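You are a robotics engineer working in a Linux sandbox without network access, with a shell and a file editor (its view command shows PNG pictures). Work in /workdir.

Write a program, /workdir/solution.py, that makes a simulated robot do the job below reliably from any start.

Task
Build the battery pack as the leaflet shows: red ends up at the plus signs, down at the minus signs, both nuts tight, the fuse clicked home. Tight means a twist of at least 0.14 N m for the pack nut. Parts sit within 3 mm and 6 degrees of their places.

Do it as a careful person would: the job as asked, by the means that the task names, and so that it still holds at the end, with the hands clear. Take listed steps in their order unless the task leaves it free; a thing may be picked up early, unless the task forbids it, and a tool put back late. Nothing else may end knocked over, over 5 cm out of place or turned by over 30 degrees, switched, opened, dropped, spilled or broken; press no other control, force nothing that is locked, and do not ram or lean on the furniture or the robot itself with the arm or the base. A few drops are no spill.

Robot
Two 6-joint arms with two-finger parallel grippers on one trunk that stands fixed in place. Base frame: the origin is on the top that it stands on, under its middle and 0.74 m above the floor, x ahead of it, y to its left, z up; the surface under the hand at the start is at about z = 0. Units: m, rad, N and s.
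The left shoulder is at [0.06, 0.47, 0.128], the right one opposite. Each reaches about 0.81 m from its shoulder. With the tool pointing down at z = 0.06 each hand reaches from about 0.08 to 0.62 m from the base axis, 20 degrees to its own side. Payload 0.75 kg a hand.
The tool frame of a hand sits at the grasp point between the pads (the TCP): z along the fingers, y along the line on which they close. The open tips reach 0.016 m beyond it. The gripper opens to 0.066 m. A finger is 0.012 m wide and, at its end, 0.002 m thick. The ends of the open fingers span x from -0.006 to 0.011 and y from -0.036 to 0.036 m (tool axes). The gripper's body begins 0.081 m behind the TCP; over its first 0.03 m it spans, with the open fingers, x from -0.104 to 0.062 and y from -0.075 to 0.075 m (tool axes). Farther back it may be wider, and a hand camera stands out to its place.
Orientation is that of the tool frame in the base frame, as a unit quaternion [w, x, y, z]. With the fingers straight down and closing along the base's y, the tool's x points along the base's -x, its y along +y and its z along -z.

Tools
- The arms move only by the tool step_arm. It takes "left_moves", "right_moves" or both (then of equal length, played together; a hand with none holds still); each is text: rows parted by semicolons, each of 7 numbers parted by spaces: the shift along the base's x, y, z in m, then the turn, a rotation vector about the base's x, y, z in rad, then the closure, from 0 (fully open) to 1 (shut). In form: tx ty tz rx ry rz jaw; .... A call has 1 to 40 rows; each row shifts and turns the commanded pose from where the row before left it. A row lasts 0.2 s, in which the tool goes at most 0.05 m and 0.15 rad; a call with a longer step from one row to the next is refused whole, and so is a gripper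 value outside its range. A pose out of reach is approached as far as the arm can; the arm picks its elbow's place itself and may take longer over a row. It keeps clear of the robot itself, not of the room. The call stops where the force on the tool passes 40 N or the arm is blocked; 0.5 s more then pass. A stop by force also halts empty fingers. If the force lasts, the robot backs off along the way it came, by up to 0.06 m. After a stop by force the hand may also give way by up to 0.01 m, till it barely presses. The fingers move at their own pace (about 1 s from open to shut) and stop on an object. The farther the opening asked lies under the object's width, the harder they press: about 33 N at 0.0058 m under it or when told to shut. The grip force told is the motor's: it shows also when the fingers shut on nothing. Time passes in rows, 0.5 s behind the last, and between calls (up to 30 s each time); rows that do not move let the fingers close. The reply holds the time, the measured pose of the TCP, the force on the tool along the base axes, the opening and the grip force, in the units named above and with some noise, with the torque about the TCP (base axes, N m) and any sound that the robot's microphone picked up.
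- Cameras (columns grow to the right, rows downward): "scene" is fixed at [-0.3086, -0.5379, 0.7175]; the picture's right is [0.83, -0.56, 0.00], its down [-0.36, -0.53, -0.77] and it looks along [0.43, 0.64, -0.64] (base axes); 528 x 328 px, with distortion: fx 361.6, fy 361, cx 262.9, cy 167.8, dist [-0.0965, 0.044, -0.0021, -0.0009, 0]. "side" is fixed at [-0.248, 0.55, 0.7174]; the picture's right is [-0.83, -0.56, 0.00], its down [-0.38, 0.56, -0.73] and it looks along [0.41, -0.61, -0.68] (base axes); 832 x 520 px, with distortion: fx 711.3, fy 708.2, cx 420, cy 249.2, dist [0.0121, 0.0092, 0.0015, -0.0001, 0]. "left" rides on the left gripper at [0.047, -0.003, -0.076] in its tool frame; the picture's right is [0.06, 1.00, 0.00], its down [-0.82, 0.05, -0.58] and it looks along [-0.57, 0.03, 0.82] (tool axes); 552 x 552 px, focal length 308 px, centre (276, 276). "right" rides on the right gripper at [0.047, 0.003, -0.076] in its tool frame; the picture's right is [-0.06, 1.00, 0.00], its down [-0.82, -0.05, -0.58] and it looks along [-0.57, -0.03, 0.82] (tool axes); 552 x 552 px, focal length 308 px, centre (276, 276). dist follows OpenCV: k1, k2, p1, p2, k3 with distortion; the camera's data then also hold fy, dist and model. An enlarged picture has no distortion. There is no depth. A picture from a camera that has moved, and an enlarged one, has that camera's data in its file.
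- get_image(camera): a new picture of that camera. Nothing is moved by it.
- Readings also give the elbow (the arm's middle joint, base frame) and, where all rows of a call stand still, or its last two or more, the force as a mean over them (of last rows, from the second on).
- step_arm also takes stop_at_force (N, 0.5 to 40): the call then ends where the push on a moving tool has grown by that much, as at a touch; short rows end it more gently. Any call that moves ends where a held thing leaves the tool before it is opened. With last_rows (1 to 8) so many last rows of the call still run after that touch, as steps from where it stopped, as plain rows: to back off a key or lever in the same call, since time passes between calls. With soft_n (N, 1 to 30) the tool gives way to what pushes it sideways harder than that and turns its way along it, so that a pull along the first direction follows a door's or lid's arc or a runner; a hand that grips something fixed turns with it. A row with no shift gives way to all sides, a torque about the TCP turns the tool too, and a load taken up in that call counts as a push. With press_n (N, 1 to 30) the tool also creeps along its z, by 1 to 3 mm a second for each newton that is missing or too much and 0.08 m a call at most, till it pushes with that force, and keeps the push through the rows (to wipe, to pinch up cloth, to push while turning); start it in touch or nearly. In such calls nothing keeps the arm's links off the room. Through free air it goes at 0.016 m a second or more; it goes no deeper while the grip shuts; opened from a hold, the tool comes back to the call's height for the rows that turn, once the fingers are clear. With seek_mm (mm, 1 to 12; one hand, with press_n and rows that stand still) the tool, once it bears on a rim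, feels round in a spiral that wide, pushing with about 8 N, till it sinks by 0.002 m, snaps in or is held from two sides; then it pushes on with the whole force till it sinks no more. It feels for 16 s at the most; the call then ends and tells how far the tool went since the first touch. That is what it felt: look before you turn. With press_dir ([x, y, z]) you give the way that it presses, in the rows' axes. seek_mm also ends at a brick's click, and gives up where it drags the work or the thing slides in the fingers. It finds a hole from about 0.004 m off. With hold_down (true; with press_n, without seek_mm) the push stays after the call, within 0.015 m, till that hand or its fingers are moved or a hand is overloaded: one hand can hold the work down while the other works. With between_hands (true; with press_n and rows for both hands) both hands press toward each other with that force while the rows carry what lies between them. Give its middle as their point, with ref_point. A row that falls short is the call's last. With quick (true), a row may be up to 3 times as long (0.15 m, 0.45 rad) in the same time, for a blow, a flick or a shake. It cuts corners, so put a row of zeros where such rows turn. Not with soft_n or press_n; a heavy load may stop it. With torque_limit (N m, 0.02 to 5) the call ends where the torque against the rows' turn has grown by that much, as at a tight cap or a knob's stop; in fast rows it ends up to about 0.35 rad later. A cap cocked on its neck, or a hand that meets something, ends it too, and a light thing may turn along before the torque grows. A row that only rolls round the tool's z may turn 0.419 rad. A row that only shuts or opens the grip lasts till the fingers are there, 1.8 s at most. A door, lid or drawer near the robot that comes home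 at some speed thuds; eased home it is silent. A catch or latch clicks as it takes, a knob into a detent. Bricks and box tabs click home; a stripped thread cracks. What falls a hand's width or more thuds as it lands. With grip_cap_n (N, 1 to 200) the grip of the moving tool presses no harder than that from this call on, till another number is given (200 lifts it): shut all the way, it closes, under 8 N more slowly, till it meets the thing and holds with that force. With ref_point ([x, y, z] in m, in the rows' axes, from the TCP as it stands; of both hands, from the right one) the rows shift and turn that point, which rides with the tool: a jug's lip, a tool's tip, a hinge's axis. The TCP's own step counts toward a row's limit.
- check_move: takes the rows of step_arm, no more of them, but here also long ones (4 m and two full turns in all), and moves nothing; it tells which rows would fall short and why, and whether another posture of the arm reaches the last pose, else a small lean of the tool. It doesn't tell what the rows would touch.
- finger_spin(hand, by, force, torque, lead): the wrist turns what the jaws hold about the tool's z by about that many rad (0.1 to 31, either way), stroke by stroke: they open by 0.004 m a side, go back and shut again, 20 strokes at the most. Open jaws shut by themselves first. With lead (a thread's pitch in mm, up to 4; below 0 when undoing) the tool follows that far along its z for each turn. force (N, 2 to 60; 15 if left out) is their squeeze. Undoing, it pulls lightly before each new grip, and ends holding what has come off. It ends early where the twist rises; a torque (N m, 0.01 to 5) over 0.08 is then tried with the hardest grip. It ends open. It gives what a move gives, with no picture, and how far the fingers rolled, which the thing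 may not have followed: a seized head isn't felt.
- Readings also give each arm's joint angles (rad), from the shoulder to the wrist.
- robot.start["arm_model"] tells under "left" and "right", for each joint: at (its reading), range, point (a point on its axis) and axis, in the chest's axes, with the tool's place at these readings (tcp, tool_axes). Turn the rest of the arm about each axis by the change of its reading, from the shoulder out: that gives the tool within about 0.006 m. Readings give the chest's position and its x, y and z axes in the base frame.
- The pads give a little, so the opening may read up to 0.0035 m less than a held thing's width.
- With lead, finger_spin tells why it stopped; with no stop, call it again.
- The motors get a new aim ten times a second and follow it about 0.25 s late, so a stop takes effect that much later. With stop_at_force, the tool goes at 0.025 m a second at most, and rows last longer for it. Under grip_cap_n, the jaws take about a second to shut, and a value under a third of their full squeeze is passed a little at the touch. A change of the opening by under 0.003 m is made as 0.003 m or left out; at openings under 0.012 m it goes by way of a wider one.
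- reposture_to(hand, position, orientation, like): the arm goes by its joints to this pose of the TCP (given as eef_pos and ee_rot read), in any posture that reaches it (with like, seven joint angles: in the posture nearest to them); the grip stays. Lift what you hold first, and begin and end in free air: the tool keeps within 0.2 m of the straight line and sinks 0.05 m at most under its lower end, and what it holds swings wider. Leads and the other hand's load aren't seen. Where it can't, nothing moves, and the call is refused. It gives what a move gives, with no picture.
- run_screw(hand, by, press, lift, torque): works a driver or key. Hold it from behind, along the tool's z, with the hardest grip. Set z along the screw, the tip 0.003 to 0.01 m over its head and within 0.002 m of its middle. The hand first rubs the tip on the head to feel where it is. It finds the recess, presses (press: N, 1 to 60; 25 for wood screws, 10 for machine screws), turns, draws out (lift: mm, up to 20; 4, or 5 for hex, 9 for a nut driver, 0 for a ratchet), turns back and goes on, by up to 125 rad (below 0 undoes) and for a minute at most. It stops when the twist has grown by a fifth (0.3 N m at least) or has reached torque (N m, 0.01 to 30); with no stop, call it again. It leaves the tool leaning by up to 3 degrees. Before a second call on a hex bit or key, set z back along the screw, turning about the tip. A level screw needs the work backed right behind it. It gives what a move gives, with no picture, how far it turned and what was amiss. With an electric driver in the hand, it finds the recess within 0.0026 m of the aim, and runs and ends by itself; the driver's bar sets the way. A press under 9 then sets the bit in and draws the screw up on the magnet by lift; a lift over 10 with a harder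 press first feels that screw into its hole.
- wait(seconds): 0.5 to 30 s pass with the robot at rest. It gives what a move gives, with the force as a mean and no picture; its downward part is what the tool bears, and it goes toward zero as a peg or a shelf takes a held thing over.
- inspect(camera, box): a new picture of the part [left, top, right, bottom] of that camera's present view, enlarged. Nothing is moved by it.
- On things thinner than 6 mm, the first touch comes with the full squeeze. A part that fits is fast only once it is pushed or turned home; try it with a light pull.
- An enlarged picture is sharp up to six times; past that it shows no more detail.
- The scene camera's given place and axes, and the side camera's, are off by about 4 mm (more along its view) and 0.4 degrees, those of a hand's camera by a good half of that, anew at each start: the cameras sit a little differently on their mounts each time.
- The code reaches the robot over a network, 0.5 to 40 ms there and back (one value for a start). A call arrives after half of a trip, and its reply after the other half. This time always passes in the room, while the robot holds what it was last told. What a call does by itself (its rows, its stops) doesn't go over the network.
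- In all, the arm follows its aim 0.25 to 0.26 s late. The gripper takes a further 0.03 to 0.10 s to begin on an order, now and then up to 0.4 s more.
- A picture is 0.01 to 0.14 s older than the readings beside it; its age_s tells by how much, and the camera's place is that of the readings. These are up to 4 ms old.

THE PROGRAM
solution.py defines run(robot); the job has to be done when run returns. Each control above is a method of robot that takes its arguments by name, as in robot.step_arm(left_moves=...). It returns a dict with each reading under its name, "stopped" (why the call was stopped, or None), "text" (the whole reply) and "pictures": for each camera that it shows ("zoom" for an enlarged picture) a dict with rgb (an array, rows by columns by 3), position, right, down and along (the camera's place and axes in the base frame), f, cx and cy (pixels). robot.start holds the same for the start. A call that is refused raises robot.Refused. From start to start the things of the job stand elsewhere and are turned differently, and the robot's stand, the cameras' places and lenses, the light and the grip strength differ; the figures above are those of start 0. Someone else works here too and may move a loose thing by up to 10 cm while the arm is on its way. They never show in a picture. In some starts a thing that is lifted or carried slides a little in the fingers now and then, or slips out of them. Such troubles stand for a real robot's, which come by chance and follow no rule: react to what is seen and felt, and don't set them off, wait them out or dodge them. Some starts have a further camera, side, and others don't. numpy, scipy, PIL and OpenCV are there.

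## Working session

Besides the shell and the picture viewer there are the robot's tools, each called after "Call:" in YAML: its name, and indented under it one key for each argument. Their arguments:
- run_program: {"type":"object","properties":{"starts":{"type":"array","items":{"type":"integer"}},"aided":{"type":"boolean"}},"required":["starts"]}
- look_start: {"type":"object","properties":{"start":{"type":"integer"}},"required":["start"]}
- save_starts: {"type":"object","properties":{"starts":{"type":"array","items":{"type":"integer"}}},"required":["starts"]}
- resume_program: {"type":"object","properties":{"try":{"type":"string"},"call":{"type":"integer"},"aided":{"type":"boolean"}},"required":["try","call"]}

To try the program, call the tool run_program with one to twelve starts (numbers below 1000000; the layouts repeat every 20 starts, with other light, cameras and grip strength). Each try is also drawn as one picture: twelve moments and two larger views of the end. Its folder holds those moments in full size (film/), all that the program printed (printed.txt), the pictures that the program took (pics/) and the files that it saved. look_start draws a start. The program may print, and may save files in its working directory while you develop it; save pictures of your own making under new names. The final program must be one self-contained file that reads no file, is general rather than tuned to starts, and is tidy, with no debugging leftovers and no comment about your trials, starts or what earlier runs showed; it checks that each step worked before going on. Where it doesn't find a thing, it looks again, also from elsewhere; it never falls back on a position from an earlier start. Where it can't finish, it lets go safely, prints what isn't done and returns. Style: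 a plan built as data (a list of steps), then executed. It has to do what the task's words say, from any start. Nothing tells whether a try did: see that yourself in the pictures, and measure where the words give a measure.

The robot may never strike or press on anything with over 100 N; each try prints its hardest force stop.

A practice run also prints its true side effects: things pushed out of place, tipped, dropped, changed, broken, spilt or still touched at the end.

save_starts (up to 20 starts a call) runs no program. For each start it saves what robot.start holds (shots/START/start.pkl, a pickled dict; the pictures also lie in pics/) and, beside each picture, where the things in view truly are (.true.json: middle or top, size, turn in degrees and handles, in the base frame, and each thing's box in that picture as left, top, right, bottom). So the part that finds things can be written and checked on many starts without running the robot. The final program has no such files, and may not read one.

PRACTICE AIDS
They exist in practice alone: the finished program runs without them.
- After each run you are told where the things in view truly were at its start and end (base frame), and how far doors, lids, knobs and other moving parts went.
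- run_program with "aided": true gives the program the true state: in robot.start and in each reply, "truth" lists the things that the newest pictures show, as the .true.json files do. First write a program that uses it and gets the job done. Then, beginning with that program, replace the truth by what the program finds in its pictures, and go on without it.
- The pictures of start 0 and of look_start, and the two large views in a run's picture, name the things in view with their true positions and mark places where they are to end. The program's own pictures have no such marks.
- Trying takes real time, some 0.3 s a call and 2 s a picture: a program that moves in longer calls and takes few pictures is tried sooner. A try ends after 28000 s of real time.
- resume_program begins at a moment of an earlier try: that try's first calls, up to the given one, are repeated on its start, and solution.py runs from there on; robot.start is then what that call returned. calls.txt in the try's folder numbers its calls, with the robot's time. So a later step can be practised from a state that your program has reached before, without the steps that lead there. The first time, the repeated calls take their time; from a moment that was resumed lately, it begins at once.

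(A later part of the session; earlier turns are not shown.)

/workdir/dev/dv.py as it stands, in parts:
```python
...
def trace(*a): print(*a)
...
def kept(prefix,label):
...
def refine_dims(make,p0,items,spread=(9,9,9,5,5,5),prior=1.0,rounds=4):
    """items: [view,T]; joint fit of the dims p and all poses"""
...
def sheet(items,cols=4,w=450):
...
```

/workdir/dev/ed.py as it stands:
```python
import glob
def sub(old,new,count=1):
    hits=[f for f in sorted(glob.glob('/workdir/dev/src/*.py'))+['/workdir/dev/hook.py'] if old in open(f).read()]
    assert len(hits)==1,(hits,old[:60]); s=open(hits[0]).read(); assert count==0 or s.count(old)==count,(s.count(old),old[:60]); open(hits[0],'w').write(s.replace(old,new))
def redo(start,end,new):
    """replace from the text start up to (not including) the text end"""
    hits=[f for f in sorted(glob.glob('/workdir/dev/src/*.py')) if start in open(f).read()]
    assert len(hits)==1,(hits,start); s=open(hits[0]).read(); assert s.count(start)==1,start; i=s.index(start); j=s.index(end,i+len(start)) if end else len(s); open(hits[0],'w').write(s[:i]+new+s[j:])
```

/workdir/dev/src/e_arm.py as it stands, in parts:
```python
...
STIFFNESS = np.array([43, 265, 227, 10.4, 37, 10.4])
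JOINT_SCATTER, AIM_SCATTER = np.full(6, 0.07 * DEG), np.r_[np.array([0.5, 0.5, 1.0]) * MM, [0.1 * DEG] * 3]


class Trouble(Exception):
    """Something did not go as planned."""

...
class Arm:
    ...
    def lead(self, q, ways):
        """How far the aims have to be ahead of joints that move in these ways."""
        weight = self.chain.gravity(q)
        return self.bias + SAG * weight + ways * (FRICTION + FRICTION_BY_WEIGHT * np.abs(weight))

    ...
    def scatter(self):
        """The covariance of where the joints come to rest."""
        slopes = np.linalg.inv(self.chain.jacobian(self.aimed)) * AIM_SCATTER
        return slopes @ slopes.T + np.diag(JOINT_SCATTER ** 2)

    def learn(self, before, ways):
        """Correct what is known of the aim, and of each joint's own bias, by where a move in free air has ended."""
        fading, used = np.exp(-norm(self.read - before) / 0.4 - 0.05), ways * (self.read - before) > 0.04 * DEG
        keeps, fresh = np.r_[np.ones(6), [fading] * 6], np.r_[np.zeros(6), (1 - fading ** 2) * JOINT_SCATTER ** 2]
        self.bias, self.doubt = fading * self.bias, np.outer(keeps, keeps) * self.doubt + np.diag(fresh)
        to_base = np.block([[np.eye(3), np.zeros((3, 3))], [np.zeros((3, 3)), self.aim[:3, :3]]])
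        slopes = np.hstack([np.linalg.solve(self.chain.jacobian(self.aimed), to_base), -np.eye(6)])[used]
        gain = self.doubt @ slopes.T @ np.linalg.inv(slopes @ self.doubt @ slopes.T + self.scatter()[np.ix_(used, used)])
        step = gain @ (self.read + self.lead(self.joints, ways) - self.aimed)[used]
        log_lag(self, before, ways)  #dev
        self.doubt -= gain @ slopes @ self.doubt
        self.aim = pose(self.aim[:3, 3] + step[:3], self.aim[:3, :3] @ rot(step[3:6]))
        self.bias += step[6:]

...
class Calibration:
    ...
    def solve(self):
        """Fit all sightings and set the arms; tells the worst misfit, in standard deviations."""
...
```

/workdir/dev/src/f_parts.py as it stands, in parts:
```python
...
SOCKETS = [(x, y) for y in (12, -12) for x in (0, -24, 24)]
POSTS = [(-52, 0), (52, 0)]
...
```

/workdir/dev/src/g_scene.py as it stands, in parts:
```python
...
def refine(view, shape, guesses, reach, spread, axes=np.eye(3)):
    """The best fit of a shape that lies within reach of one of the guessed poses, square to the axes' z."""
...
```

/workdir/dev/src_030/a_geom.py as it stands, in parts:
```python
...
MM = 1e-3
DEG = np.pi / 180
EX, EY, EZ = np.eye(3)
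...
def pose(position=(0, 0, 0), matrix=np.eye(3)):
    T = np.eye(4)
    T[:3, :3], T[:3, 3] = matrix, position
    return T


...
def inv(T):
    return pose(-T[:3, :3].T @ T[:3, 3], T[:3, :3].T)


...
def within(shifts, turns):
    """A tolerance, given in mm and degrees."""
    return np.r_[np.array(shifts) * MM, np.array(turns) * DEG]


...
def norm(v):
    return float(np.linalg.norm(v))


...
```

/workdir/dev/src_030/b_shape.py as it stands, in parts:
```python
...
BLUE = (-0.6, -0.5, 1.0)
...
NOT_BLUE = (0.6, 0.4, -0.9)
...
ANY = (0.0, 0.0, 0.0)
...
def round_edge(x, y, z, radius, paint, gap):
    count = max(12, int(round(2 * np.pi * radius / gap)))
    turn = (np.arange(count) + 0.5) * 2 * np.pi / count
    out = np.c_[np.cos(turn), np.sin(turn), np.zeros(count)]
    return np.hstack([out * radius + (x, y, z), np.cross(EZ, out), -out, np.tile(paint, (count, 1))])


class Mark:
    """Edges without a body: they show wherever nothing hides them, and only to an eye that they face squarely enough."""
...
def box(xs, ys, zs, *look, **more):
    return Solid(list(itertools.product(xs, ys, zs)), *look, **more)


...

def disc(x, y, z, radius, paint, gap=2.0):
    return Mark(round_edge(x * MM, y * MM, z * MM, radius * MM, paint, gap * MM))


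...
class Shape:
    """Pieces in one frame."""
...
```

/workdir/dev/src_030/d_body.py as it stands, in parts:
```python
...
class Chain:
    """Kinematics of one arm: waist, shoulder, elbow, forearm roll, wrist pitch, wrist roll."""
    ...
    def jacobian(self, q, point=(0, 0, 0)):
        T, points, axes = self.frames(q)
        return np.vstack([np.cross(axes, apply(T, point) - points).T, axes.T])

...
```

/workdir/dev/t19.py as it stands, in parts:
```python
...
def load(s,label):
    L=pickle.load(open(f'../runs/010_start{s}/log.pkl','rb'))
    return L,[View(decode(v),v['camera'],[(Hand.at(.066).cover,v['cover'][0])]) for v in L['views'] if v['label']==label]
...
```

```bash
cd /workdir/dev; cat dv.py t71.py t73.py x_slip.py; sed -n 1,200p hook.py; cat t79.py
```

```text
import glob,pickle,re,sys
def trace(*a): print(*a)
def keep(*a,**k): pass
for _f in sorted(glob.glob('/workdir/dev/src/*.py')): exec(open(_f).read())
np.set_printoptions(precision=2, suppress=True, linewidth=200)
def logs(prefix): return [(d.split('/')[-1],pickle.load(open(d+'/log.pkl','rb'))) for d in sorted(glob.glob('/workdir/runs/'+prefix+'*')) if glob.glob(d+'/log.pkl') and d.split('/')[-1]>='009']
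def kept(prefix,label):
    out=[]
    for name,L in logs(prefix):
        for v in L['views']:
            if re.search(label,v['label']):
                rgb=cv2.imdecode(np.frombuffer(v['rgb'],np.uint8),1)[:,:,::-1]
                V=View(dict(rgb=rgb,f=v['f'],cx=v['cx'],cy=v['cy']),v['camera'])
                r=[c['reply'] for c in L['calls'][:v['n']] if 'left_gripper_width' in c['reply']]
                if len(v['cover'])>=2 and r:
                    ws=[r[-1][s+'_gripper_width'] for s in('left','right')]
                    V.cover=[(Hand.at(w).cover if norm((T-V.camera)[:3,3])<0.1 else Hand.at(w).shape,T) for w,T in zip(ws,v['cover'][:2])]
                V.name,V.n,V.label,V.T,V.rec,V.truth=name,v['n'],v['label'],v['items'][0][0] if v['items'] else None,v,L['calls'][v['n']-1]['reply'].get('truth')
                out.append(V)
    return out
def refine_dims(make,p0,items,spread=(9,9,9,5,5,5),prior=1.0,rounds=4):
    """items: [view,T]; joint fit of the dims p and all poses"""
    p=np.array(p0,float); items=[[v,T] for v,T in items]
    for it in range(rounds):
        S=make(*p); H=np.diag(np.ones(len(p))/np.square(prior)); g=-H@(p-p0); tot=[]
        for item in items:
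            v=item[0]; F=fit(v,S,item[1],spread,reaches=(4,3,2,2)); T=item[1]=F.pose; tot.append(F.share)
            P,px,n,gap=find_edges(v,S,T,3); ok=np.isfinite(gap); P,px,n,gap=P[ok],px[ok],n[ok],gap[ok]
            moved=P+1e-6*np.concatenate([np.eye(3)[:,None]+0*P,np.cross(np.eye(3)[:,None],P)])
            A=1e6*np.sum((v.project(apply(T,moved))-px)*n,axis=2).T; B=[]
            for k in range(len(p)):
                q=p.copy(); q[k]+=0.01; S2=make(*q); P2=np.vstack([pc.edges(apply(inv(T),v.camera[:3,3])) for pc in S2.pieces])[:,:3]
                P2=P2[np.argmin(np.linalg.norm(P[:,None]-P2,axis=2),axis=1)]; d=np.sum((v.project(apply(T,P2))-px)*n,axis=1)/0.01
                B.append(np.where(np.linalg.norm(P2-P,axis=1)<5e-5,d,0))
            B=np.array(B).T; w=1/(1+(gap/1.2)**2)**2/4
            AA=A.T@(w[:,None]*A)+np.diag(1/(np.array(spread)*np.repeat([MM,DEG],3))**2); AB=A.T@(w[:,None]*B); K=np.linalg.solve(AA,AB)
            H+=B.T@(w[:,None]*B)-AB.T@K; g+=B.T@(w*gap)-K.T@(A.T@(w*gap))
        p+=np.linalg.solve(H,g); print(p,'sd',np.sqrt(np.diag(np.linalg.inv(H))),'share',np.mean(tot).round(3))
    return p,items
def sheet(items,cols=4,w=450):
    out=[]
    for v,pairs in items:
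        im=v.rgb.astype(np.uint8)[:,:,::-1].copy(); k=w/max(im.shape[:2]); im=cv2.resize(im,None,fx=k,fy=k,interpolation=cv2.INTER_AREA if k<1 else cv2.INTER_CUBIC)
        for S,T in pairs:
            P,px,n,f=find_edges(v,S,T,2)
            for p,ff in zip(px,f): cv2.circle(im,tuple(((p+.5)*k*16-8).astype(int)),14,(0,255,255) if abs(ff)<1 else (255,0,255),-1,cv2.LINE_AA,4)
        o=np.zeros((w,w,3),np.uint8); o[:im.shape[0],:im.shape[1]]=im[:w,:w]
        for c,t in(((0,0,0),3),((0,255,255),1)): cv2.putText(o,f"{getattr(v,'name','')} {getattr(v,'n','')}",(3,14),0,.5,c,t)
        out.append(o)
    while len(out)%cols: out.append(np.zeros((w,w,3),np.uint8))
    cv2.imwrite('/workdir/dev/t.png',np.vstack([np.hstack(out[i:i+cols]) for i in range(0,len(out),cols)]))
import io
def state(run,step,robot=None):
    name,L=logs(run)[0]; K=[*WHITE_THINGS,HOLDER,*LOOSE]
    class U(pickle.Unpickler):
        def persistent_load(s,p): return robot if p=='robot' else NUT_SEATS[p[1]] if p[0]=='seat' else globals()[p[1]] if p[0]=='class' else K[p[1]] if p[0]=='kind' else K[p[1]].grasps[p[2]]
    return U(io.BytesIO(L['states'][step][1])).load()[0]
from dv import *
V=[]
for run,label,lo,hi in eval(sys.argv[1]):
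    V+=[v for v in kept(run,label) if lo<=v.n<=hi]
K={k.name:k for k in (HOLDER,*LOOSE)}; out=[]
for v in V:
    im=v.rgb.astype(np.uint8)[:,:,::-1].copy(); w=int(sys.argv[3]) if len(sys.argv)>3 else 380; k=w/im.shape[0]; im=cv2.resize(im,(w,w),interpolation=cv2.INTER_AREA)
    for T,(P,px,n,f) in v.rec['items']:
        for p,ff in zip(px,f): cv2.circle(im,tuple(((p+.5)*k*16-8).astype(int)),12,(0,255,255) if abs(ff)<1 else (255,0,255),-1,cv2.LINE_AA,4)
    for c,t in(((0,0,0),3),((0,255,255),1)): cv2.putText(im,f"{v.name[4:]} {v.n} {v.label}",(3,14),0,.5,c,t)
    out.append(im)
cols=int(sys.argv[2]) if len(sys.argv)>2 else 5
while len(out)%cols: out.append(0*out[0])
cv2.imwrite('t.png',np.vstack([np.hstack(out[i:i+cols]) for i in range(0,len(out),cols)]))
from dv import *
import dv,time,os,multiprocessing as mp
def one(run):
    tr=open(f'../runs/{run}/trace.txt').read(); m=re.search(r'\[ *(\d+) +\d+\] FORCED SLIP fuse',tr)
    if not m: return ''
    n0=int(m.group(1)); V=[v for v in kept(run,'survey') if v.name==run and v.n>n0][:4]
    J=state(run,17); S=J.scene; log=[]; dv.trace=lambda *a: log.append(a); t0=time.process_time()
    L=dict(logs(run))[run]; truth=[t for c in L['calls'][V[0].n-12:V[0].n+25] for t in c['reply'].get('truth') or () if 'fuse' in t['name']][0]
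    th=S.all(FUSE)[0]; th.sure=False; th.fallen=True; S.holder.sure=False
    S.search(V,S.holder.kind); S.search(V,FUSE,True)
    out=f"{run} true {np.array(truth['centre'])/MM} tilt {truth['tilt']} -> "+(f"{th.merit:.2f} d {norm((apply(th.pose,FUSE.shape.middle)-truth['centre'])[:2])/MM:.0f} up {th.pose[2,:3]}" if th.sure else 'MISS')+f" {time.process_time()-t0:.0f}s\n   "
    for a,b in zip(log,log[1:]):
        if a[0]=='  try' and a[1]=='fuse' and b[0]=='  try tint' and a[5]>0.3: out+=f"{'F' if a[2] else 's'}{'T' if norm(a[7][:2]*MM-truth['centre'][:2])<.025 else 'x'} {a[5]:.2f}/{b[1]:.2f} | "
    return out
if __name__=='__main__':
    for r in mp.Pool(2).imap(one,[d for d in sorted(os.listdir('../runs')) if d[:3]=='030']): print(r,flush=True)
# forced slips: each start lets one cell, one nut, the fuse and sometimes the plate or board fall once, soon after the lift
_pick0 = Handler.pick
def _pick(self, thing, arm, grasp):
    _pick0(self, thing, arm, grasp)
    todo = _LOG.setdefault('todo', None)
    if todo is None:
        rng = np.random.default_rng(int(abs(self.robot.start['left_eef_pos'][0]) * 1e6) + 5)
        todo = _LOG['todo'] = dict(rng=rng, cell=rng.integers(0, 6), nut=rng.integers(0, 2), fuse=0, plate=rng.integers(0, 3), board=rng.integers(0, 3))
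    name = str(thing)
    if name in todo:
        todo[name] -= 1
        if todo[name] == -1:
            rng = todo['rng']
            if rng.random() < 0.6:
                T = raised(arm.tool, rng.uniform(0.02, 0.09)); T[:2, 3] += rng.uniform(0, 0.6) * (self.holder.pose - T)[:2, 3]
                with contextlib.suppress(Blocked): self.travel(arm, T)
            trace('FORCED SLIP', name, thing.pose[:3, 3] / MM)
            arm.load = None; self.set_jaw(arm, min(OPENING, grasp.width + 0.012)); arm.load = thing; self.set_jaw(arm, 0)
Handler.pick = _pick


# ---- dev harness
import pickle, time
np.set_printoptions(precision=2, suppress=True, linewidth=200)
_LOG = dict(calls=[], views=[], t=0, n=0)
def trace(*a):
    with open('trace.txt', 'a') as f: print(f"[{_LOG['n']:3d} {_LOG['t']:5.0f}]", *[round(float(x), 3) if isinstance(x, (float, np.floating)) else x for x in a], file=f)
def keep(label, view, items, **more):
    ok = cv2.imencode('.png', view.rgb.astype(np.uint8)[:, :, ::-1])[1].tobytes()
    _LOG['views'].append(dict(label=label, n=_LOG['n'], rgb=ok, f=view.f, cx=view.centre[0] + .5, cy=view.centre[1] + .5, camera=view.camera,
        items=[(T, [a for a in find_edges(view, s, T, 2)]) for s, T in items], cover=[T for _, T in view.cover], width=getattr(view, 'width', .066), **more))
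class _Proxy:
    def __init__(s, r): s._r = r; s.start = r.start; s.Refused = r.Refused; s.truth = r.start.get('truth')
    def __getattr__(s, name):
        def f(**k):
            t0 = time.time(); r = getattr(s._r, name)(**k); _LOG.setdefault('real', []).append(time.time() - t0); _LOG['n'] += 1; _LOG['t'] = r.get('time', _LOG['t'])
            if r.get('truth'): s.truth = r['truth']
            _LOG['calls'].append(dict(name=name, args=k, reply={a: b for a, b in r.items() if a != 'pictures'}))
            extra = [l for l in r['text'].split('\n') if not l.startswith(('time', 'left_', 'right_', 'left joints', 'right joints', 'chest'))]
            if name not in ('get_image', 'inspect') and (extra or r['stopped']): trace('   >>', name, r['stopped'], extra)
            return r
        return f
_run = run
def run(robot):
    t0 = time.time()
    try: _run(_Proxy(robot))
    finally:
        pickle.dump(_LOG, open('log.pkl', 'wb')); trace('real', time.time() - t0, 'cpu', time.process_time())
def truth(robot, name):
    return [t for t in robot.truth if t['name'] == name]

import io, base64
class _P(pickle.Pickler):
    def persistent_id(s, o):
        if isinstance(o, _Proxy): return 'robot'
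        if isinstance(o, Kind) and o in _KINDS: return ('kind', _KINDS.index(o))
        if isinstance(o, Seat) and o in NUT_SEATS: return ('seat', NUT_SEATS.index(o))
        if isinstance(o, Grasp):
            for i, k in enumerate(_KINDS):
                if o in k.grasps: return ('grasp', i, k.grasps.index(o))
        if isinstance(o, type) and o.__name__ in globals() and globals()[o.__name__] is o and o.__module__ == Kind.__module__: return ('class', o.__name__)
    def reducer_override(s, o):
        if type(o).__module__ == Kind.__module__ and not isinstance(o, type) and hasattr(o, '__dict__') and not callable(o): return (object.__new__, (type(o),), o.__dict__)
        return NotImplemented
_KINDS = [*WHITE_THINGS, HOLDER, *LOOSE]
def checkpoint(job, number, words):
    trace('==== step', number, words)
    reply, job.reply = job.reply, None; f = io.BytesIO(); _P(f).dump((job, number)); job.reply = reply
    _LOG.setdefault('states', {})[number] = (_LOG['n'], f.getvalue())
    pickle.dump(_LOG, open('log.pkl', 'wb'))
def load_state(data, robot):
    class U(pickle.Unpickler):
        def persistent_load(s, p): return robot if p == 'robot' else NUT_SEATS[p[1]] if p[0] == 'seat' else globals()[p[1]] if p[0] == 'class' else _KINDS[p[1]] if p[0] == 'kind' else _KINDS[p[1]].grasps[p[2]]
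    return U(io.BytesIO(data)).load()
def resumed(robot):
    if RESUME is None: return Job(robot), 0
    n, data, later, _ = min(RESUME, key=lambda r: abs(r[3] - robot.start['time']))
    _LOG['n'] = n; job, number = load_state(base64.b64decode(data), robot); job.reply = robot.start
    job.__dict__.setdefault('clicked', False)
    if later:
        for arm in job.arms: arm.load = None; arm.note(robot.start); arm.resync(); arm.jaw = float(np.clip(1 - arm.width / OPENING, 0, 1))
    return job, number

def say(job, arm, *w):
    r = job.reply; trace('  ', *w, 'F', r[arm.side + '_force'], 'w', arm.width, 'tip', apply(inv(job.holder.pose) @ arm.tool, (0, 0, TIP)) / MM, 'lean', arm.tool[:2, 2] / DEG, 'lag', (arm.aimed - arm.read) / DEG)
def truly(job, *names): return [(t['name'][-6:], [round(1000 * c) for c in t['centre']], t['yaw'], t['tilt']) for t in job.robot.truth or () if any(n in t['name'] for n in names)]
def log_lag(arm, before, ways):
    _LOG.setdefault('lags', []).append(dict(n=_LOG['n'], side=arm.side, before=before, ways=ways, read=arm.read.copy(), joints=arm.joints, aimed=arm.aimed.copy(), aim=arm.aim.copy(), bias=arm.bias.copy(), lead=arm.lead(arm.joints, ways)))
from dv import *
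D=pickle.load(open('lags33.pkl','rb')); C={s:Chain(s) for s in('left','right')}; R=[]
for run,ls in D.items():
    for l in ls:
        d=(l['read']-l['before'])*l['ways']
        if d[1]<0.3*DEG or d[2]<0.3*DEG or d[4]<.3*DEG: continue
        r=l['aimed']-l['read']-l['lead']+l['bias']; x=C[l['side']].jacobian(l['joints'])@r
        R.append((l['read'][2]/DEG,l['read'][4]/DEG,l['read'][1]/DEG,*r[[1,2,4]]/DEG,norm(x[:2])/MM,x[2]/MM)); 
        if abs(r[2])>1.2*DEG: print(run[4:],l['n'],l['side'][0],(l['read']/DEG).round(),(r/DEG).round(1),x[:3]/MM)
R=np.array(R)
for a in range(30,150,10):
    m=(R[:,0]>=a)&(R[:,0]<a+10)
    if m.any(): print(a,m.sum(),'median',np.median(R[m,3:],0),'sd',R[m,3:].std(0))
```

```bash
cd /workdir/dev; grep -v "steer\| try\|>>" ../runs/033_start114/trace.txt | sed -n '/step 9/,$p' | cut -c1-220 | head -50; python t71.py "[('033_start114','survey|examine|sight plate',330,470)]" 4 380; python - <<'E'
from dv import *
for run in ('033_start114','030_start35'):
    print(run,[(v.n,v.label) for v in kept(run,'survey|examine')][:60])
E
```

```text
[332   734] ==== step 9 put on the contact plate
[332   734] pick plate right [ 287.82 -127.31   14.54] yaw -100.335
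[334   743]   sight plate 0.977 335 moved [ 0.72 -0.35 -1.06  0.82 -0.7   0.2 ] [ 288.54 -127.66   13.48]
[338   750]   closed on plate right 0.053 [-0.17 -0.32 -0.17  0.09  0.21 -0.15]
[341   759]   in hand plate 0.987 315 off [ 0.7  -0.04 -0.22  0.02  0.07 -0.  ] 0.053
[342   759]   sight holder 0.847 100 moved [-0.11 -0.04 -0.45 -0.02  0.1   0.04] [199.97  28.74  -0.3 ]
[343   759]   guide 0.812 52 [ 0.11  0.02 -0.02  0.    0.01 -0.03]
[344   762] TROUBLE the plate slipped out of the fingers
[358   802]   sight holder 0.805 265 moved [ 1.07  0.27 -0.35  0.14 -0.09  0.08] [200.34  29.     0.08]
[359   802]   sight plate 0.058 20 moved [ 2.22  1.48 -1.78 -0.36 -0.04  0.04] [202.47  30.4   76.6 ]
[361   805]   examine plate None [222.73 121.94   2.03] [-0. -0. -1.] []
[361   805] TROUBLE the plate is not where it was
[373   825] holder to [200.  10.] 173.175 from [199.2   28.79] 173.175
[373   825] pick holder right [199.2   28.79   0.38] yaw -6.825
[376   864]   sight holder 0.801 181 moved [ 0.44 -0.33 -0.22 -0.05  0.05  0.08] [199.64  28.46   0.15]
[380   872]   closed on holder right 0.052 [-0.17  0.04  0.33  0.15  0.04  0.04]
[386   880]   sight holder 0.799 191 moved [ 0.26 -0.84 -0.08 -0.14 -0.02  0.05] [200.26   9.16  -0.08]
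[389   890]   sight holder 0.833 274 moved [ 0.8   0.65 -0.22  0.25 -0.08  0.01] [201.06   9.81  -0.29]
[390   890]   sight plate 0.093 23 moved [-6.1   2.52 -7.52  0.19 -0.75  0.  ] [194.83  12.19  70.48]
[392   894]   examine plate None [222.61 121.49   1.74] [-0.  0. -1.] []
[392   894] TROUBLE the plate is not where it was
[407   943]   sight holder 0.873 323 moved [ 1.29 -0.25 -0.31  0.12  0.04  0.04] [201.13   9.86  -0.05]
[408   943]   sight plate 0.048 15 moved [-8.15 -0.98 -5.35  0.34  0.33  6.05] [193.01   8.81  72.89]
[410   947]   examine plate None [222.62 121.39   1.85] [-0.  0. -1.] []
[410   947] TROUBLE the plate is not where it was
[425   997]   sight holder 0.852 317 moved [ 1.46  0.79 -0.36  0.16  0.   -0.02] [201.24   9.94  -0.05]
[426   997]   sight plate 0.048 17 moved [-4.76  6.38 -1.24 -0.16 -0.29  4.35] [196.5   16.2   77.01]
[428  1002]   examine plate None [223.05 121.06   1.68] [-0.  0. -1.] []
[428  1002] TROUBLE the plate is not where it was
[443  1056]   sight holder 0.828 303 moved [ 1.41  0.06 -0.36  0.11 -0.06  0.02] [201.34   9.75  -0.12]
[444  1056]   sight plate 0.097 24 moved [-5.99  3.02 -7.83  0.55 -0.94 -0.14] [195.26  12.73  70.35]
[446  1060]   examine plate None [222.7  121.07   1.87] [-0.  0. -1.] []
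[446  1060] TROUBLE the plate is not where it was
[461  1115]   sight holder 0.86 314 moved [ 1.01  0.75 -0.58  0.15  0.11  0.11] [201.11   9.98  -0.24]
[462  1115]   sight plate 0.076 24 moved [-13.28 -29.52  -7.8    1.02  -0.23   6.57] [187.91 -19.67  70.27]
[464  1119]   examine plate None [222.59 121.2    1.71] [-0.  0. -1.] []
[464  1119] TROUBLE the plate is not where it was
[479  1174]   sight holder 0.841 281 moved [ 1.64  0.08 -0.46  0.23  0.01 -0.04] [201.75   9.78  -0.28]
[480  1174]   sight plate 0.055 20 moved [-5.38  3.07  3.73 -0.38  0.46 -4.9 ] [196.36  12.65  81.75]
[482  1179]   examine plate None [222.47 121.22   1.62] [-0.  0. -1.] []
[482  1179] TROUBLE the plate is not where it was
[497  1236]   sight holder 0.816 275 moved [ 1.71  0.24 -0.51  0.19 -0.22 -0.07] [201.6    9.54  -0.24]
[498  1236]   sight plate 0.092 19 moved [ 2.13 -3.35 -7.51  0.02  0.32 -5.62] [203.38   6.03  70.56]
[500  1242]   examine plate None [222.48 120.9    2.25] [-0.  0. -1.] []
[500  1242] TROUBLE the plate is not where it was
[515  1283]   sight holder 0.833 275 moved [ 1.17  0.83 -0.36  0.19 -0.08 -0.04] [201.21  10.13  -0.06]
[516  1283]   sight plate 0.093 23 moved [-6.05  2.8  -8.72 -0.12  0.14  0.07] [195.02  12.77  69.52]
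[518  1288]   examine plate None [222.44 121.17   1.78] [-0.  0. -1.] []
[518  1288] TROUBLE the plate is not where it was
[522  1295] real 3753.673 cpu 771.591
033_start114 [(27, 'survey'), (27, 'survey'), (27, 'survey'), (27, 'survey'), (176, 'survey'), (176, 'survey'), (176, 'survey'), (176, 'survey'), (182, 'examine'), (215, 'survey'), (215, 'survey'), (215, 'survey'), (215, 'survey'), (226, 'examine'), (262, 'examine'), (289, 'examine'), (355, 'survey'), (355, 'survey'), (355, 'survey'), (355, 'survey'), (361, 'examine'), (373, 'survey'), (373, 'survey'), (373, 'survey'), (373, 'survey'), (392, 'examine'), (404, 'survey'), (404, 'survey'), (404, 'survey'), (404, 'survey'), (410, 'examine'), (422, 'survey'), (422, 'survey'), (422, 'survey'), (422, 'survey'), (428, 'examine'), (440, 'survey'), (440, 'survey'), (440, 'survey'), (440, 'survey'), (446, 'examine'), (458, 'survey'), (458, 'survey'), (458, 'survey'), (458, 'survey'), (464, 'examine'), (476, 'survey'), (476, 'survey'), (476, 'survey'), (476, 'survey'), (482, 'examine'), (494, 'survey'), (494, 'survey'), (494, 'survey'), (494, 'survey'), (500, 'examine'), (512, 'survey'), (512, 'survey'), (512, 'survey'), (512, 'survey')]
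030_start35 [(26, 'survey'), (26, 'survey'), (26, 'survey'), (26, 'survey'), (126, 'survey'), (126, 'survey'), (126, 'survey'), (126, 'survey'), (132, 'examine'), (134, 'examine'), (157, 'survey'), (157, 'survey'), (157, 'survey'), (157, 'survey'), (163, 'examine'), (165, 'examine'), (167, 'examine'), (209, 'examine'), (211, 'examine'), (253, 'examine'), (255, 'examine'), (294, 'examine'), (387, 'survey'), (387, 'survey'), (387, 'survey'), (387, 'survey'), (399, 'survey'), (399, 'survey'), (399, 'survey'), (399, 'survey'), (401, 'survey'), (403, 'survey'), (405, 'survey'), (407, 'survey'), (409, 'survey'), (412, 'survey'), (415, 'survey'), (418, 'survey'), (420, 'survey'), (422, 'survey'), (424, 'survey'), (426, 'survey'), (438, 'survey'), (438, 'survey'), (438, 'survey'), (438, 'survey'), (450, 'survey'), (450, 'survey'), (450, 'survey'), (450, 'survey'), (452, 'survey'), (454, 'survey'), (456, 'survey'), (458, 'survey'), (460, 'survey'), (463, 'survey'), (466, 'survey'), (469, 'survey'), (471, 'survey'), (473, 'survey')]
```

```bash
cd /workdir/dev; python t71.py "[('033_start114','survey|examine',355,392),('030_start35','survey',387,387),('030_start35','survey',401,403)]" 4 400
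```

```text
(no output)
```

View /workdir/dev/t.png

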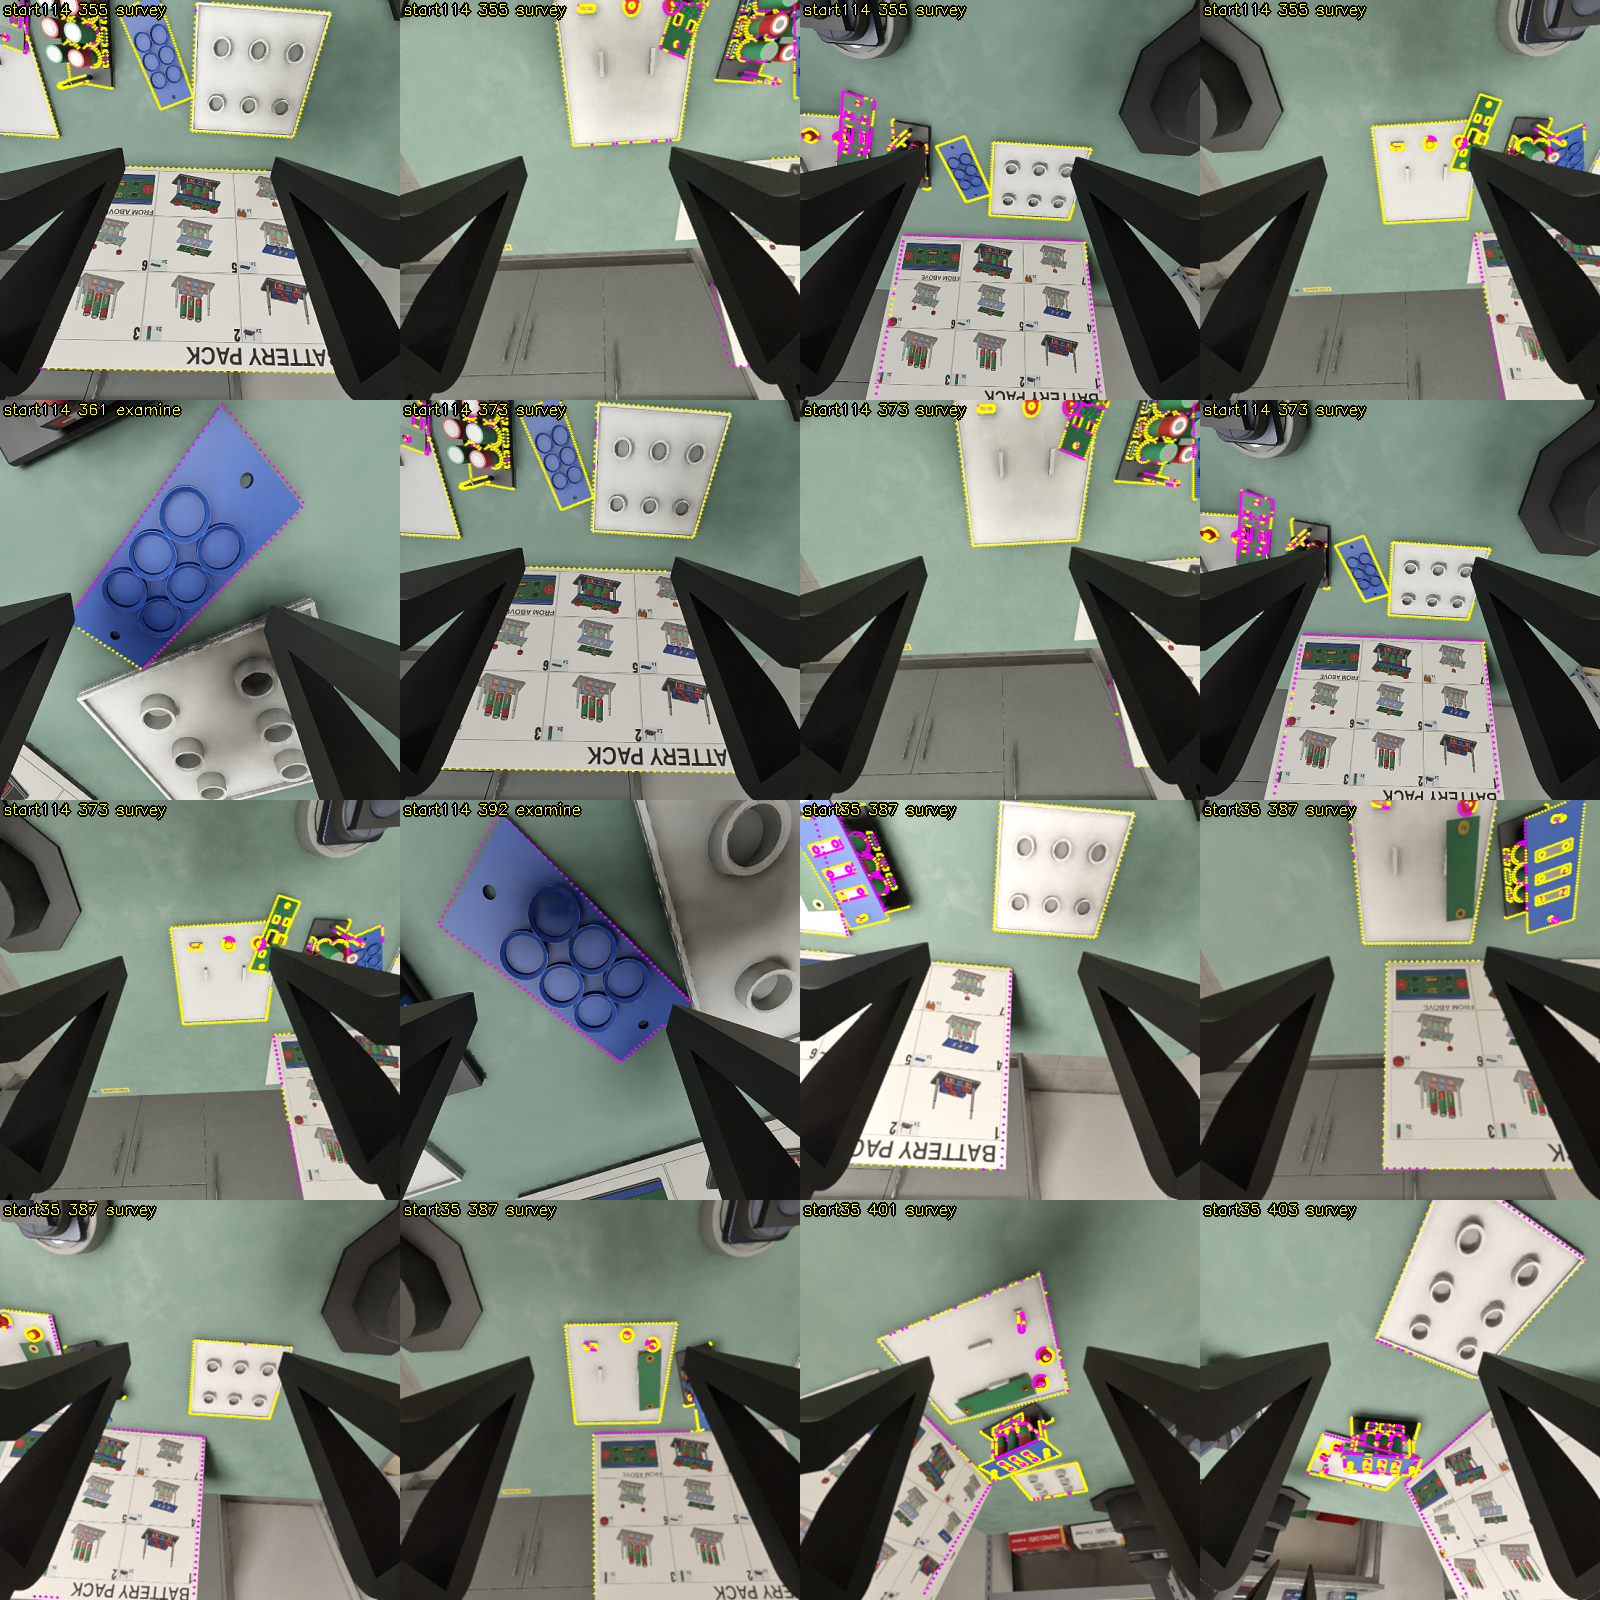

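```bash
cd /workdir/dev; cat > t80.py <<'E'
from dv import *
D=pickle.load(open('lags33.pkl','rb')); C={s:Chain(s) for s in('left','right')}
class A(Arm):
    def __init__(s,side): s.chain=C[side]
out=[]
for run,ls in D.items():
    tr=open(f'../runs/{run}/trace.txt').read()
    stops=[int(m.group(1)) for m in re.finditer(r'\[ *(\d+) +\d+\] +>> step_arm (?!None)',tr)]
    for side in C:
        a=A(side); P0=np.diag(np.r_[within((1.5,1.5,4),(.5,.5,.5)),JOINT_SCATTER]**2); P=P0.copy(); last=0; seq=[]
        for l in ls:
            if l['side']!=side: continue
            fresh_=any(last<n<=l['n'] for n in stops)
            if fresh_: P=P0.copy()
            last=l['n']; a.aimed=l['aimed']
            fading=np.exp(-norm(l['read']-l['before'])/.4-.05); used=l['ways']*(l['read']-l['before'])>.04*DEG
            keeps,fresh=np.r_[np.ones(6),[fading]*6],np.r_[np.zeros(6),(1-fading**2)*JOINT_SCATTER**2]
            P=np.outer(keeps,keeps)*P+np.diag(fresh)
            tb=np.block([[np.eye(3),np.zeros((3,3))],[np.zeros((3,3)),l['aim'][:3,:3]]])
            H=np.hstack([np.linalg.solve(a.chain.jacobian(a.aimed),tb),-np.eye(6)])[used]
            S=H@P@H.T+a.scatter()[np.ix_(used,used)]; r=(l['read']+l['lead']-l['aimed'])[used]
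            if not used.any(): continue
            chi=r@np.linalg.solve(S,r); K=P@H.T@np.linalg.inv(S); 
            big=np.diag(np.r_[within((3,3,8),(.5,.5,.5)),0*JOINT_SCATTER]**2); S2=S+H@big@H.T
            chi2=r@np.linalg.solve(S2,r); llr=chi-chi2-np.log(np.linalg.det(S2)/np.linalg.det(S)); st=((P+big)@H.T@np.linalg.inv(S2)@r)[:6]*np.repeat([1e3,57.3],3)
            P=P-K@H@P; seq.append((l['n'],used.sum(),chi,llr,st,np.sqrt(P[2,2])/MM)); out.append((chi,llr))
        for i,s in enumerate(seq):
            if s[3]>25: print(run[4:],side[0],s[0],s[1],'chi %.0f llr %.0f'%s[2:4],s[4].round(1),'sdz %.2f'%s[5],'| next',[(t[0],round(t[3]),round(t[4][2],1)) for t in seq[i+1:i+3]])
out=np.array(out); print(len(out),np.percentile(out,[50,90,97,99,99.7],axis=0).T)
E
python t80.py | cut -c1-200 | tail -60
```

```text
start20 l 890 3 chi 45 llr 31 [-0.3  1.9 -7.6  0.5  0.7  0. ] sdz 0.34 | next [(891, 4, np.float64(-4.1)), (894, -9, np.float64(1.5))]
start23 l 910 3 chi 45 llr 32 [-0.   1.5 -8.5  0.1  0.8  0. ] sdz 0.45 | next [(911, 5, np.float64(-5.5)), (914, 0, np.float64(0.8))]
start25 r 444 6 chi 51 llr 32 [-1.5 -2.   7.1  0.2  0.4  0.1] sdz 0.12 | next [(446, -11, np.float64(-1.8)), (452, -11, np.float64(-0.6))]
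start25 r 678 2 chi 42 llr 35 [-0.5 -0.8 -6.8  0.1 -0.3  0. ] sdz 0.53 | next [(682, -5, np.float64(-2.0)), (688, 5, np.float64(-0.0))]
start27 r 217 5 chi 63 llr 44 [ 3.8  2.9 -1.5  0.5  0.5  0.5] sdz 0.68 | next [(236, 70, np.float64(-5.0)), (238, 49, np.float64(-5.0))]
start27 r 236 6 chi 94 llr 70 [ 2.2  3.9 -5.   0.4  1.   0.4] sdz 0.59 | next [(238, 49, np.float64(-5.0)), (240, 68, np.float64(5.1))]
start27 r 238 6 chi 70 llr 49 [ 1.1  2.1 -5.   0.7  0.6  0.5] sdz 0.52 | next [(240, 68, np.float64(5.1)), (241, 33, np.float64(-2.2))]
start27 r 240 6 chi 94 llr 68 [ 1.8  1.   5.1  0.1  1.  -1. ] sdz 0.48 | next [(241, 33, np.float64(-2.2)), (242, 7, np.float64(1.1))]
start27 r 241 3 chi 44 llr 33 [ 3.1  1.1 -2.2  0.1  0.4  0. ] sdz 0.47 | next [(242, 7, np.float64(1.1)), (251, 48, np.float64(0.4))]
start27 r 251 6 chi 68 llr 48 [1.4 3.  0.4 0.6 0.6 0.3] sdz 0.43 | next [(254, 13, np.float64(0.3)), (257, 6, np.float64(-2.4))]
start27 r 258 4 chi 57 llr 42 [ 0.5  1.7 -2.   0.7  0.7 -0. ] sdz 0.38 | next [(259, 3, np.float64(2.2)), (260, -1, np.float64(0.6))]
start27 r 277 6 chi 54 llr 32 [ 1.4  1.6 -2.8  0.7  0.7  0.2] sdz 0.32 | next [(295, 41, np.float64(-3.6)), (299, 69, np.float64(-2.7))]
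start27 r 295 6 chi 61 llr 41 [ 2.9  2.5 -3.6  0.2  0.7  0.2] sdz 0.31 | next [(299, 69, np.float64(-2.7)), (301, 14, np.float64(-4.1))]
start27 r 299 5 chi 89 llr 69 [ 4.   3.2 -2.7  0.4  0.5  0.4] sdz 0.30 | next [(301, 14, np.float64(-4.1)), (308, 18, np.float64(-3.3))]
start27 r 345 5 chi 48 llr 31 [ 2.5  2.9 -1.2  0.3  0.3  0.3] sdz 0.25 | next [(347, 4, np.float64(-1.6)), (349, 27, np.float64(-3.7))]
start27 r 349 6 chi 46 llr 27 [ 0.2  1.7 -3.7  0.3  0.4  0.5] sdz 0.24 | next [(351, 29, np.float64(2.6)), (352, -5, np.float64(-0.9))]
start27 r 351 6 chi 51 llr 29 [ 1.   1.5  2.6  0.2  0.8 -0.5] sdz 0.23 | next [(352, -5, np.float64(-0.9)), (354, -2, np.float64(0.5))]
start27 r 388 6 chi 53 llr 33 [ 2.   2.5 -3.   0.3  0.5  0.5] sdz 0.21 | next [(391, 6, np.float64(-4.4)), (395, 0, np.float64(-2.3))]
start27 r 397 6 chi 53 llr 34 [ 1.2  2.6 -4.2  0.2  0.4  0.1] sdz 0.20 | next [(400, 11, np.float64(-1.7)), (406, 6, np.float64(-2.4))]
start27 r 412 5 chi 42 llr 26 [-0.   2.2 -3.7  0.4  0.3 -0. ] sdz 0.19 | next [(413, 14, np.float64(-3.0)), (414, 4, np.float64(-2.4))]
start35 l 425 4 chi 57 llr 42 [ 0.8  4.4  2.2 -0.3 -0.3  0.1] sdz 0.15 | next [(429, -11, np.float64(-0.2)), (431, -11, np.float64(-0.3))]
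start102 r 697 6 chi 59 llr 41 [ 4.6 -0.2  4.  -0.6 -0.  -0.2] sdz 0.67 | next [(699, 24, np.float64(5.2)), (700, 12, np.float64(5.1))]
start107 r 701 2 chi 53 llr 45 [ 0.3  0.5  9.6 -0.3  0.2 -0. ] sdz 0.67 | next [(702, 38, np.float64(8.5)), (706, 61, np.float64(8.7))]
start107 r 702 3 chi 48 llr 38 [ 0.2  0.3  8.5 -0.3  0.1 -0. ] sdz 0.65 | next [(706, 61, np.float64(8.7)), (708, 47, np.float64(6.3))]
start107 r 706 3 chi 72 llr 61 [ 0.8  1.4  8.7 -0.3  0.2 -0. ] sdz 0.60 | next [(708, 47, np.float64(6.3)), (711, 36, np.float64(4.5))]
start107 r 708 5 chi 63 llr 47 [ 3.3  0.4  6.3 -0.2  0.1 -0.4] sdz 0.53 | next [(711, 36, np.float64(4.5)), (715, 46, np.float64(6.7))]
start107 r 711 6 chi 54 llr 36 [ 3.2  0.5  4.5 -0.4  0.1 -0.4] sdz 0.47 | next [(715, 46, np.float64(6.7)), (726, 62, np.float64(8.2))]
start107 r 715 6 chi 65 llr 46 [ 2.9 -0.5  6.7 -0.3  0.3 -0.3] sdz 0.43 | next [(726, 62, np.float64(8.2)), (728, 46, np.float64(7.1))]
start107 r 726 6 chi 80 llr 62 [ 2.9  1.3  8.2 -0.1  0.1 -0.2] sdz 0.41 | next [(728, 46, np.float64(7.1)), (729, 43, np.float64(7.9))]
start107 r 728 3 chi 57 llr 46 [ 0.6  1.2  7.1 -0.3  0.2 -0. ] sdz 0.40 | next [(729, 43, np.float64(7.9)), (733, 49, np.float64(5.8))]
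start107 r 729 4 chi 56 llr 43 [ 1.7  0.9  7.9 -0.1 -0.   0. ] sdz 0.39 | next [(733, 49, np.float64(5.8)), (735, 30, np.float64(5.0))]
start107 r 733 3 chi 60 llr 49 [ 1.2  2.3  5.8 -0.2  0.1 -0. ] sdz 0.38 | next [(735, 30, np.float64(5.0)), (738, 30, np.float64(4.1))]
start107 r 735 6 chi 49 llr 30 [ 1.7  1.   5.  -0.3  0.1 -0.5] sdz 0.36 | next [(738, 30, np.float64(4.1)), (742, 29, np.float64(5.3))]
start107 r 738 5 chi 47 llr 30 [ 2.8 -0.4  4.1 -0.4 -0.1 -0.4] sdz 0.34 | next [(742, 29, np.float64(5.3)), (752, 40, np.float64(8.2))]
start107 r 742 6 chi 48 llr 29 [ 2.2 -0.4  5.3 -0.5  0.2 -0.4] sdz 0.32 | next [(752, 40, np.float64(8.2)), (754, 37, np.float64(6.7))]
start107 r 752 6 chi 58 llr 40 [ 1.3  0.7  8.2 -0.1  0.1 -0.2] sdz 0.32 | next [(754, 37, np.float64(6.7)), (755, 28, np.float64(6.2))]
start107 r 754 4 chi 50 llr 37 [ 0.4  0.8  6.7 -0.3  0.2 -0. ] sdz 0.31 | next [(755, 28, np.float64(6.2)), (756, 28, np.float64(6.5))]
start107 r 755 3 chi 38 llr 28 [ 0.5  1.   6.2 -0.2  0.1 -0. ] sdz 0.31 | next [(756, 28, np.float64(6.5)), (757, 1, np.float64(-0.1))]
start107 r 756 4 chi 40 llr 28 [ 0.5  1.   6.5 -0.2  0.1 -0. ] sdz 0.30 | next [(757, 1, np.float64(-0.1)), (761, 38, np.float64(5.8))]
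start107 r 761 3 chi 48 llr 38 [ 1.   1.8  5.8 -0.1  0.1 -0. ] sdz 0.30 | next [(763, 38, np.float64(3.7)), (766, 38, np.float64(4.2))]
start107 r 763 6 chi 57 llr 38 [ 2.4  0.6  3.7 -0.5  0.2 -0.2] sdz 0.29 | next [(766, 38, np.float64(4.2)), (770, 25, np.float64(5.7))]
start107 r 766 6 chi 57 llr 38 [ 3.2  0.7  4.2 -0.5  0.  -0.3] sdz 0.28 | next [(770, 25, np.float64(5.7)), (779, 27, np.float64(6.9))]
start107 r 779 6 chi 44 llr 27 [ 1.5  0.2  6.9 -0.1  0.  -0.2] sdz 0.26 | next [(781, 35, np.float64(6.2)), (782, 21, np.float64(5.3))]
start107 r 781 4 chi 48 llr 35 [ 1.6  0.9  6.2 -0.2  0.  -0.3] sdz 0.26 | next [(782, 21, np.float64(5.3)), (783, 13, np.float64(4.7))]
start107 r 797 2 chi 39 llr 31 [ 0.5  1.   6.2 -0.2  0.2 -0. ] sdz 0.25 | next [(798, 29, np.float64(5.9)), (801, 0, np.float64(-7.8))]
start107 r 798 3 chi 39 llr 29 [ 0.3  0.5  5.9 -0.2  0.2 -0. ] sdz 0.25 | next [(801, 0, np.float64(-7.8)), (802, -1, np.float64(5.0))]
8036 [[ 3.51 10.8  18.1  30.52 52.46]
 [-7.98 -2.02  4.04 14.86 35.65]]
```

```bash
cd /workdir/dev; cp -r src src_033; python - <<'E'
from ed import *
sub('''        gain = self.doubt @ slopes.T @ np.linalg.inv(slopes @ self.doubt @ slopes.T + self.scatter()[np.ix_(used, used)])
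        step = gain @ (self.read + self.lead(self.joints, ways) - self.aimed)[used]
''','''        miss, scatter = (self.read + self.lead(self.joints, ways) - self.aimed)[used], self.scatter()[np.ix_(used, used)]
        if miss @ np.linalg.solve(slopes @ self.doubt @ slopes.T + scatter, miss) > SURPRISING:
            self.doubt[:6, :6] += np.diag(within((1, 1, 1.6), (0.2, 0.2, 0.2)) ** 2)
        gain = self.doubt @ slopes.T @ np.linalg.inv(slopes @ self.doubt @ slopes.T + scatter)
        step = gain @ miss
''')
sub('''[0.1 * DEG] * 3]

''','''[0.1 * DEG] * 3]
# A move that ends farther off than this (in variances) puts the known aim in doubt.
SURPRISING = 30

''')
# underside
sub('''def disc(x, y, z, radius, paint, gap=2.0):
    return Mark(round_edge(x * MM, y * MM, z * MM, radius * MM, paint, gap * MM))''','''def disc(x, y, z, radius, paint, gap=2.0, facing=None):
    return Mark(round_edge(x * MM, y * MM, z * MM, radius * MM, paint, gap * MM), facing)''')
E
cat > t81.py <<'E'
from dv import *
V=[v for v in kept('033_start114','examine') if v.n>350]
def make(r,ri,z,h):
    cups=[disc(x,y,-z,q,ANY,2,-EZ) for x,y in SOCKETS for q in (r,ri)]
    return Shape(box((-62,62),(-27,27),(-3.2,0),BLUE),*cups,*[disc(x,y,-3.2,h,NOT_BLUE,1,-EZ) for x,y in POSTS])
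items=[]
for v in V[:6]:
    f=refine(v,make(11.8,10,9.5,2.8),[v.T],0.005,(5,5,5,4,4,4)); print(f.share,f.count,f.pose[:3,3]/MM,f.pose[:3,2]); items.append((v,f.pose))
p,items=refine_dims(make,(11.8,10,9.5,2.8),items)
print([T[2,3]/MM for v,T in items])
sheet([(v,[(make(*p),T)]) for v,T in items[:2]],2,750)
E
python t81.py
```

```text
0.6187050359712231 344 [223.47 121.94   0.44] [ 0.01  0.01 -1.  ]
0.6648745519713262 371 [223.81 122.27  -0.51] [ 0.   -0.05 -1.  ]
0.6786355475763016 378 [223.93 122.23  -0.36] [-0.   -0.04 -1.  ]
0.6310160427807486 354 [223.79 122.28   0.38] [ 0.02 -0.03 -1.  ]
0.6227758007117438 350 [223.55 122.26   0.67] [ 0.01 -0.01 -1.  ]
0.6114081996434938 343 [223.7  122.61   0.6 ] [ 0.02 -0.03 -1.  ]
[11.82  9.83  8.34  2.83] sd [0.03 0.05 0.24 0.06] share 0.631
[11.85  9.7   7.56  2.84] sd [0.03 0.04 0.2  0.05] share 0.724
[11.87  9.62  7.2   2.85] sd [0.03 0.03 0.18 0.05] share 0.781
[11.88  9.59  6.98  2.85] sd [0.03 0.03 0.18 0.05] share 0.811
[np.float64(0.7465511659241653), np.float64(0.8306769634562091), np.float64(1.0327278557984716), np.float64(1.12448539408735), np.float64(1.0771346583090773), np.float64(1.193003784058403)]
```

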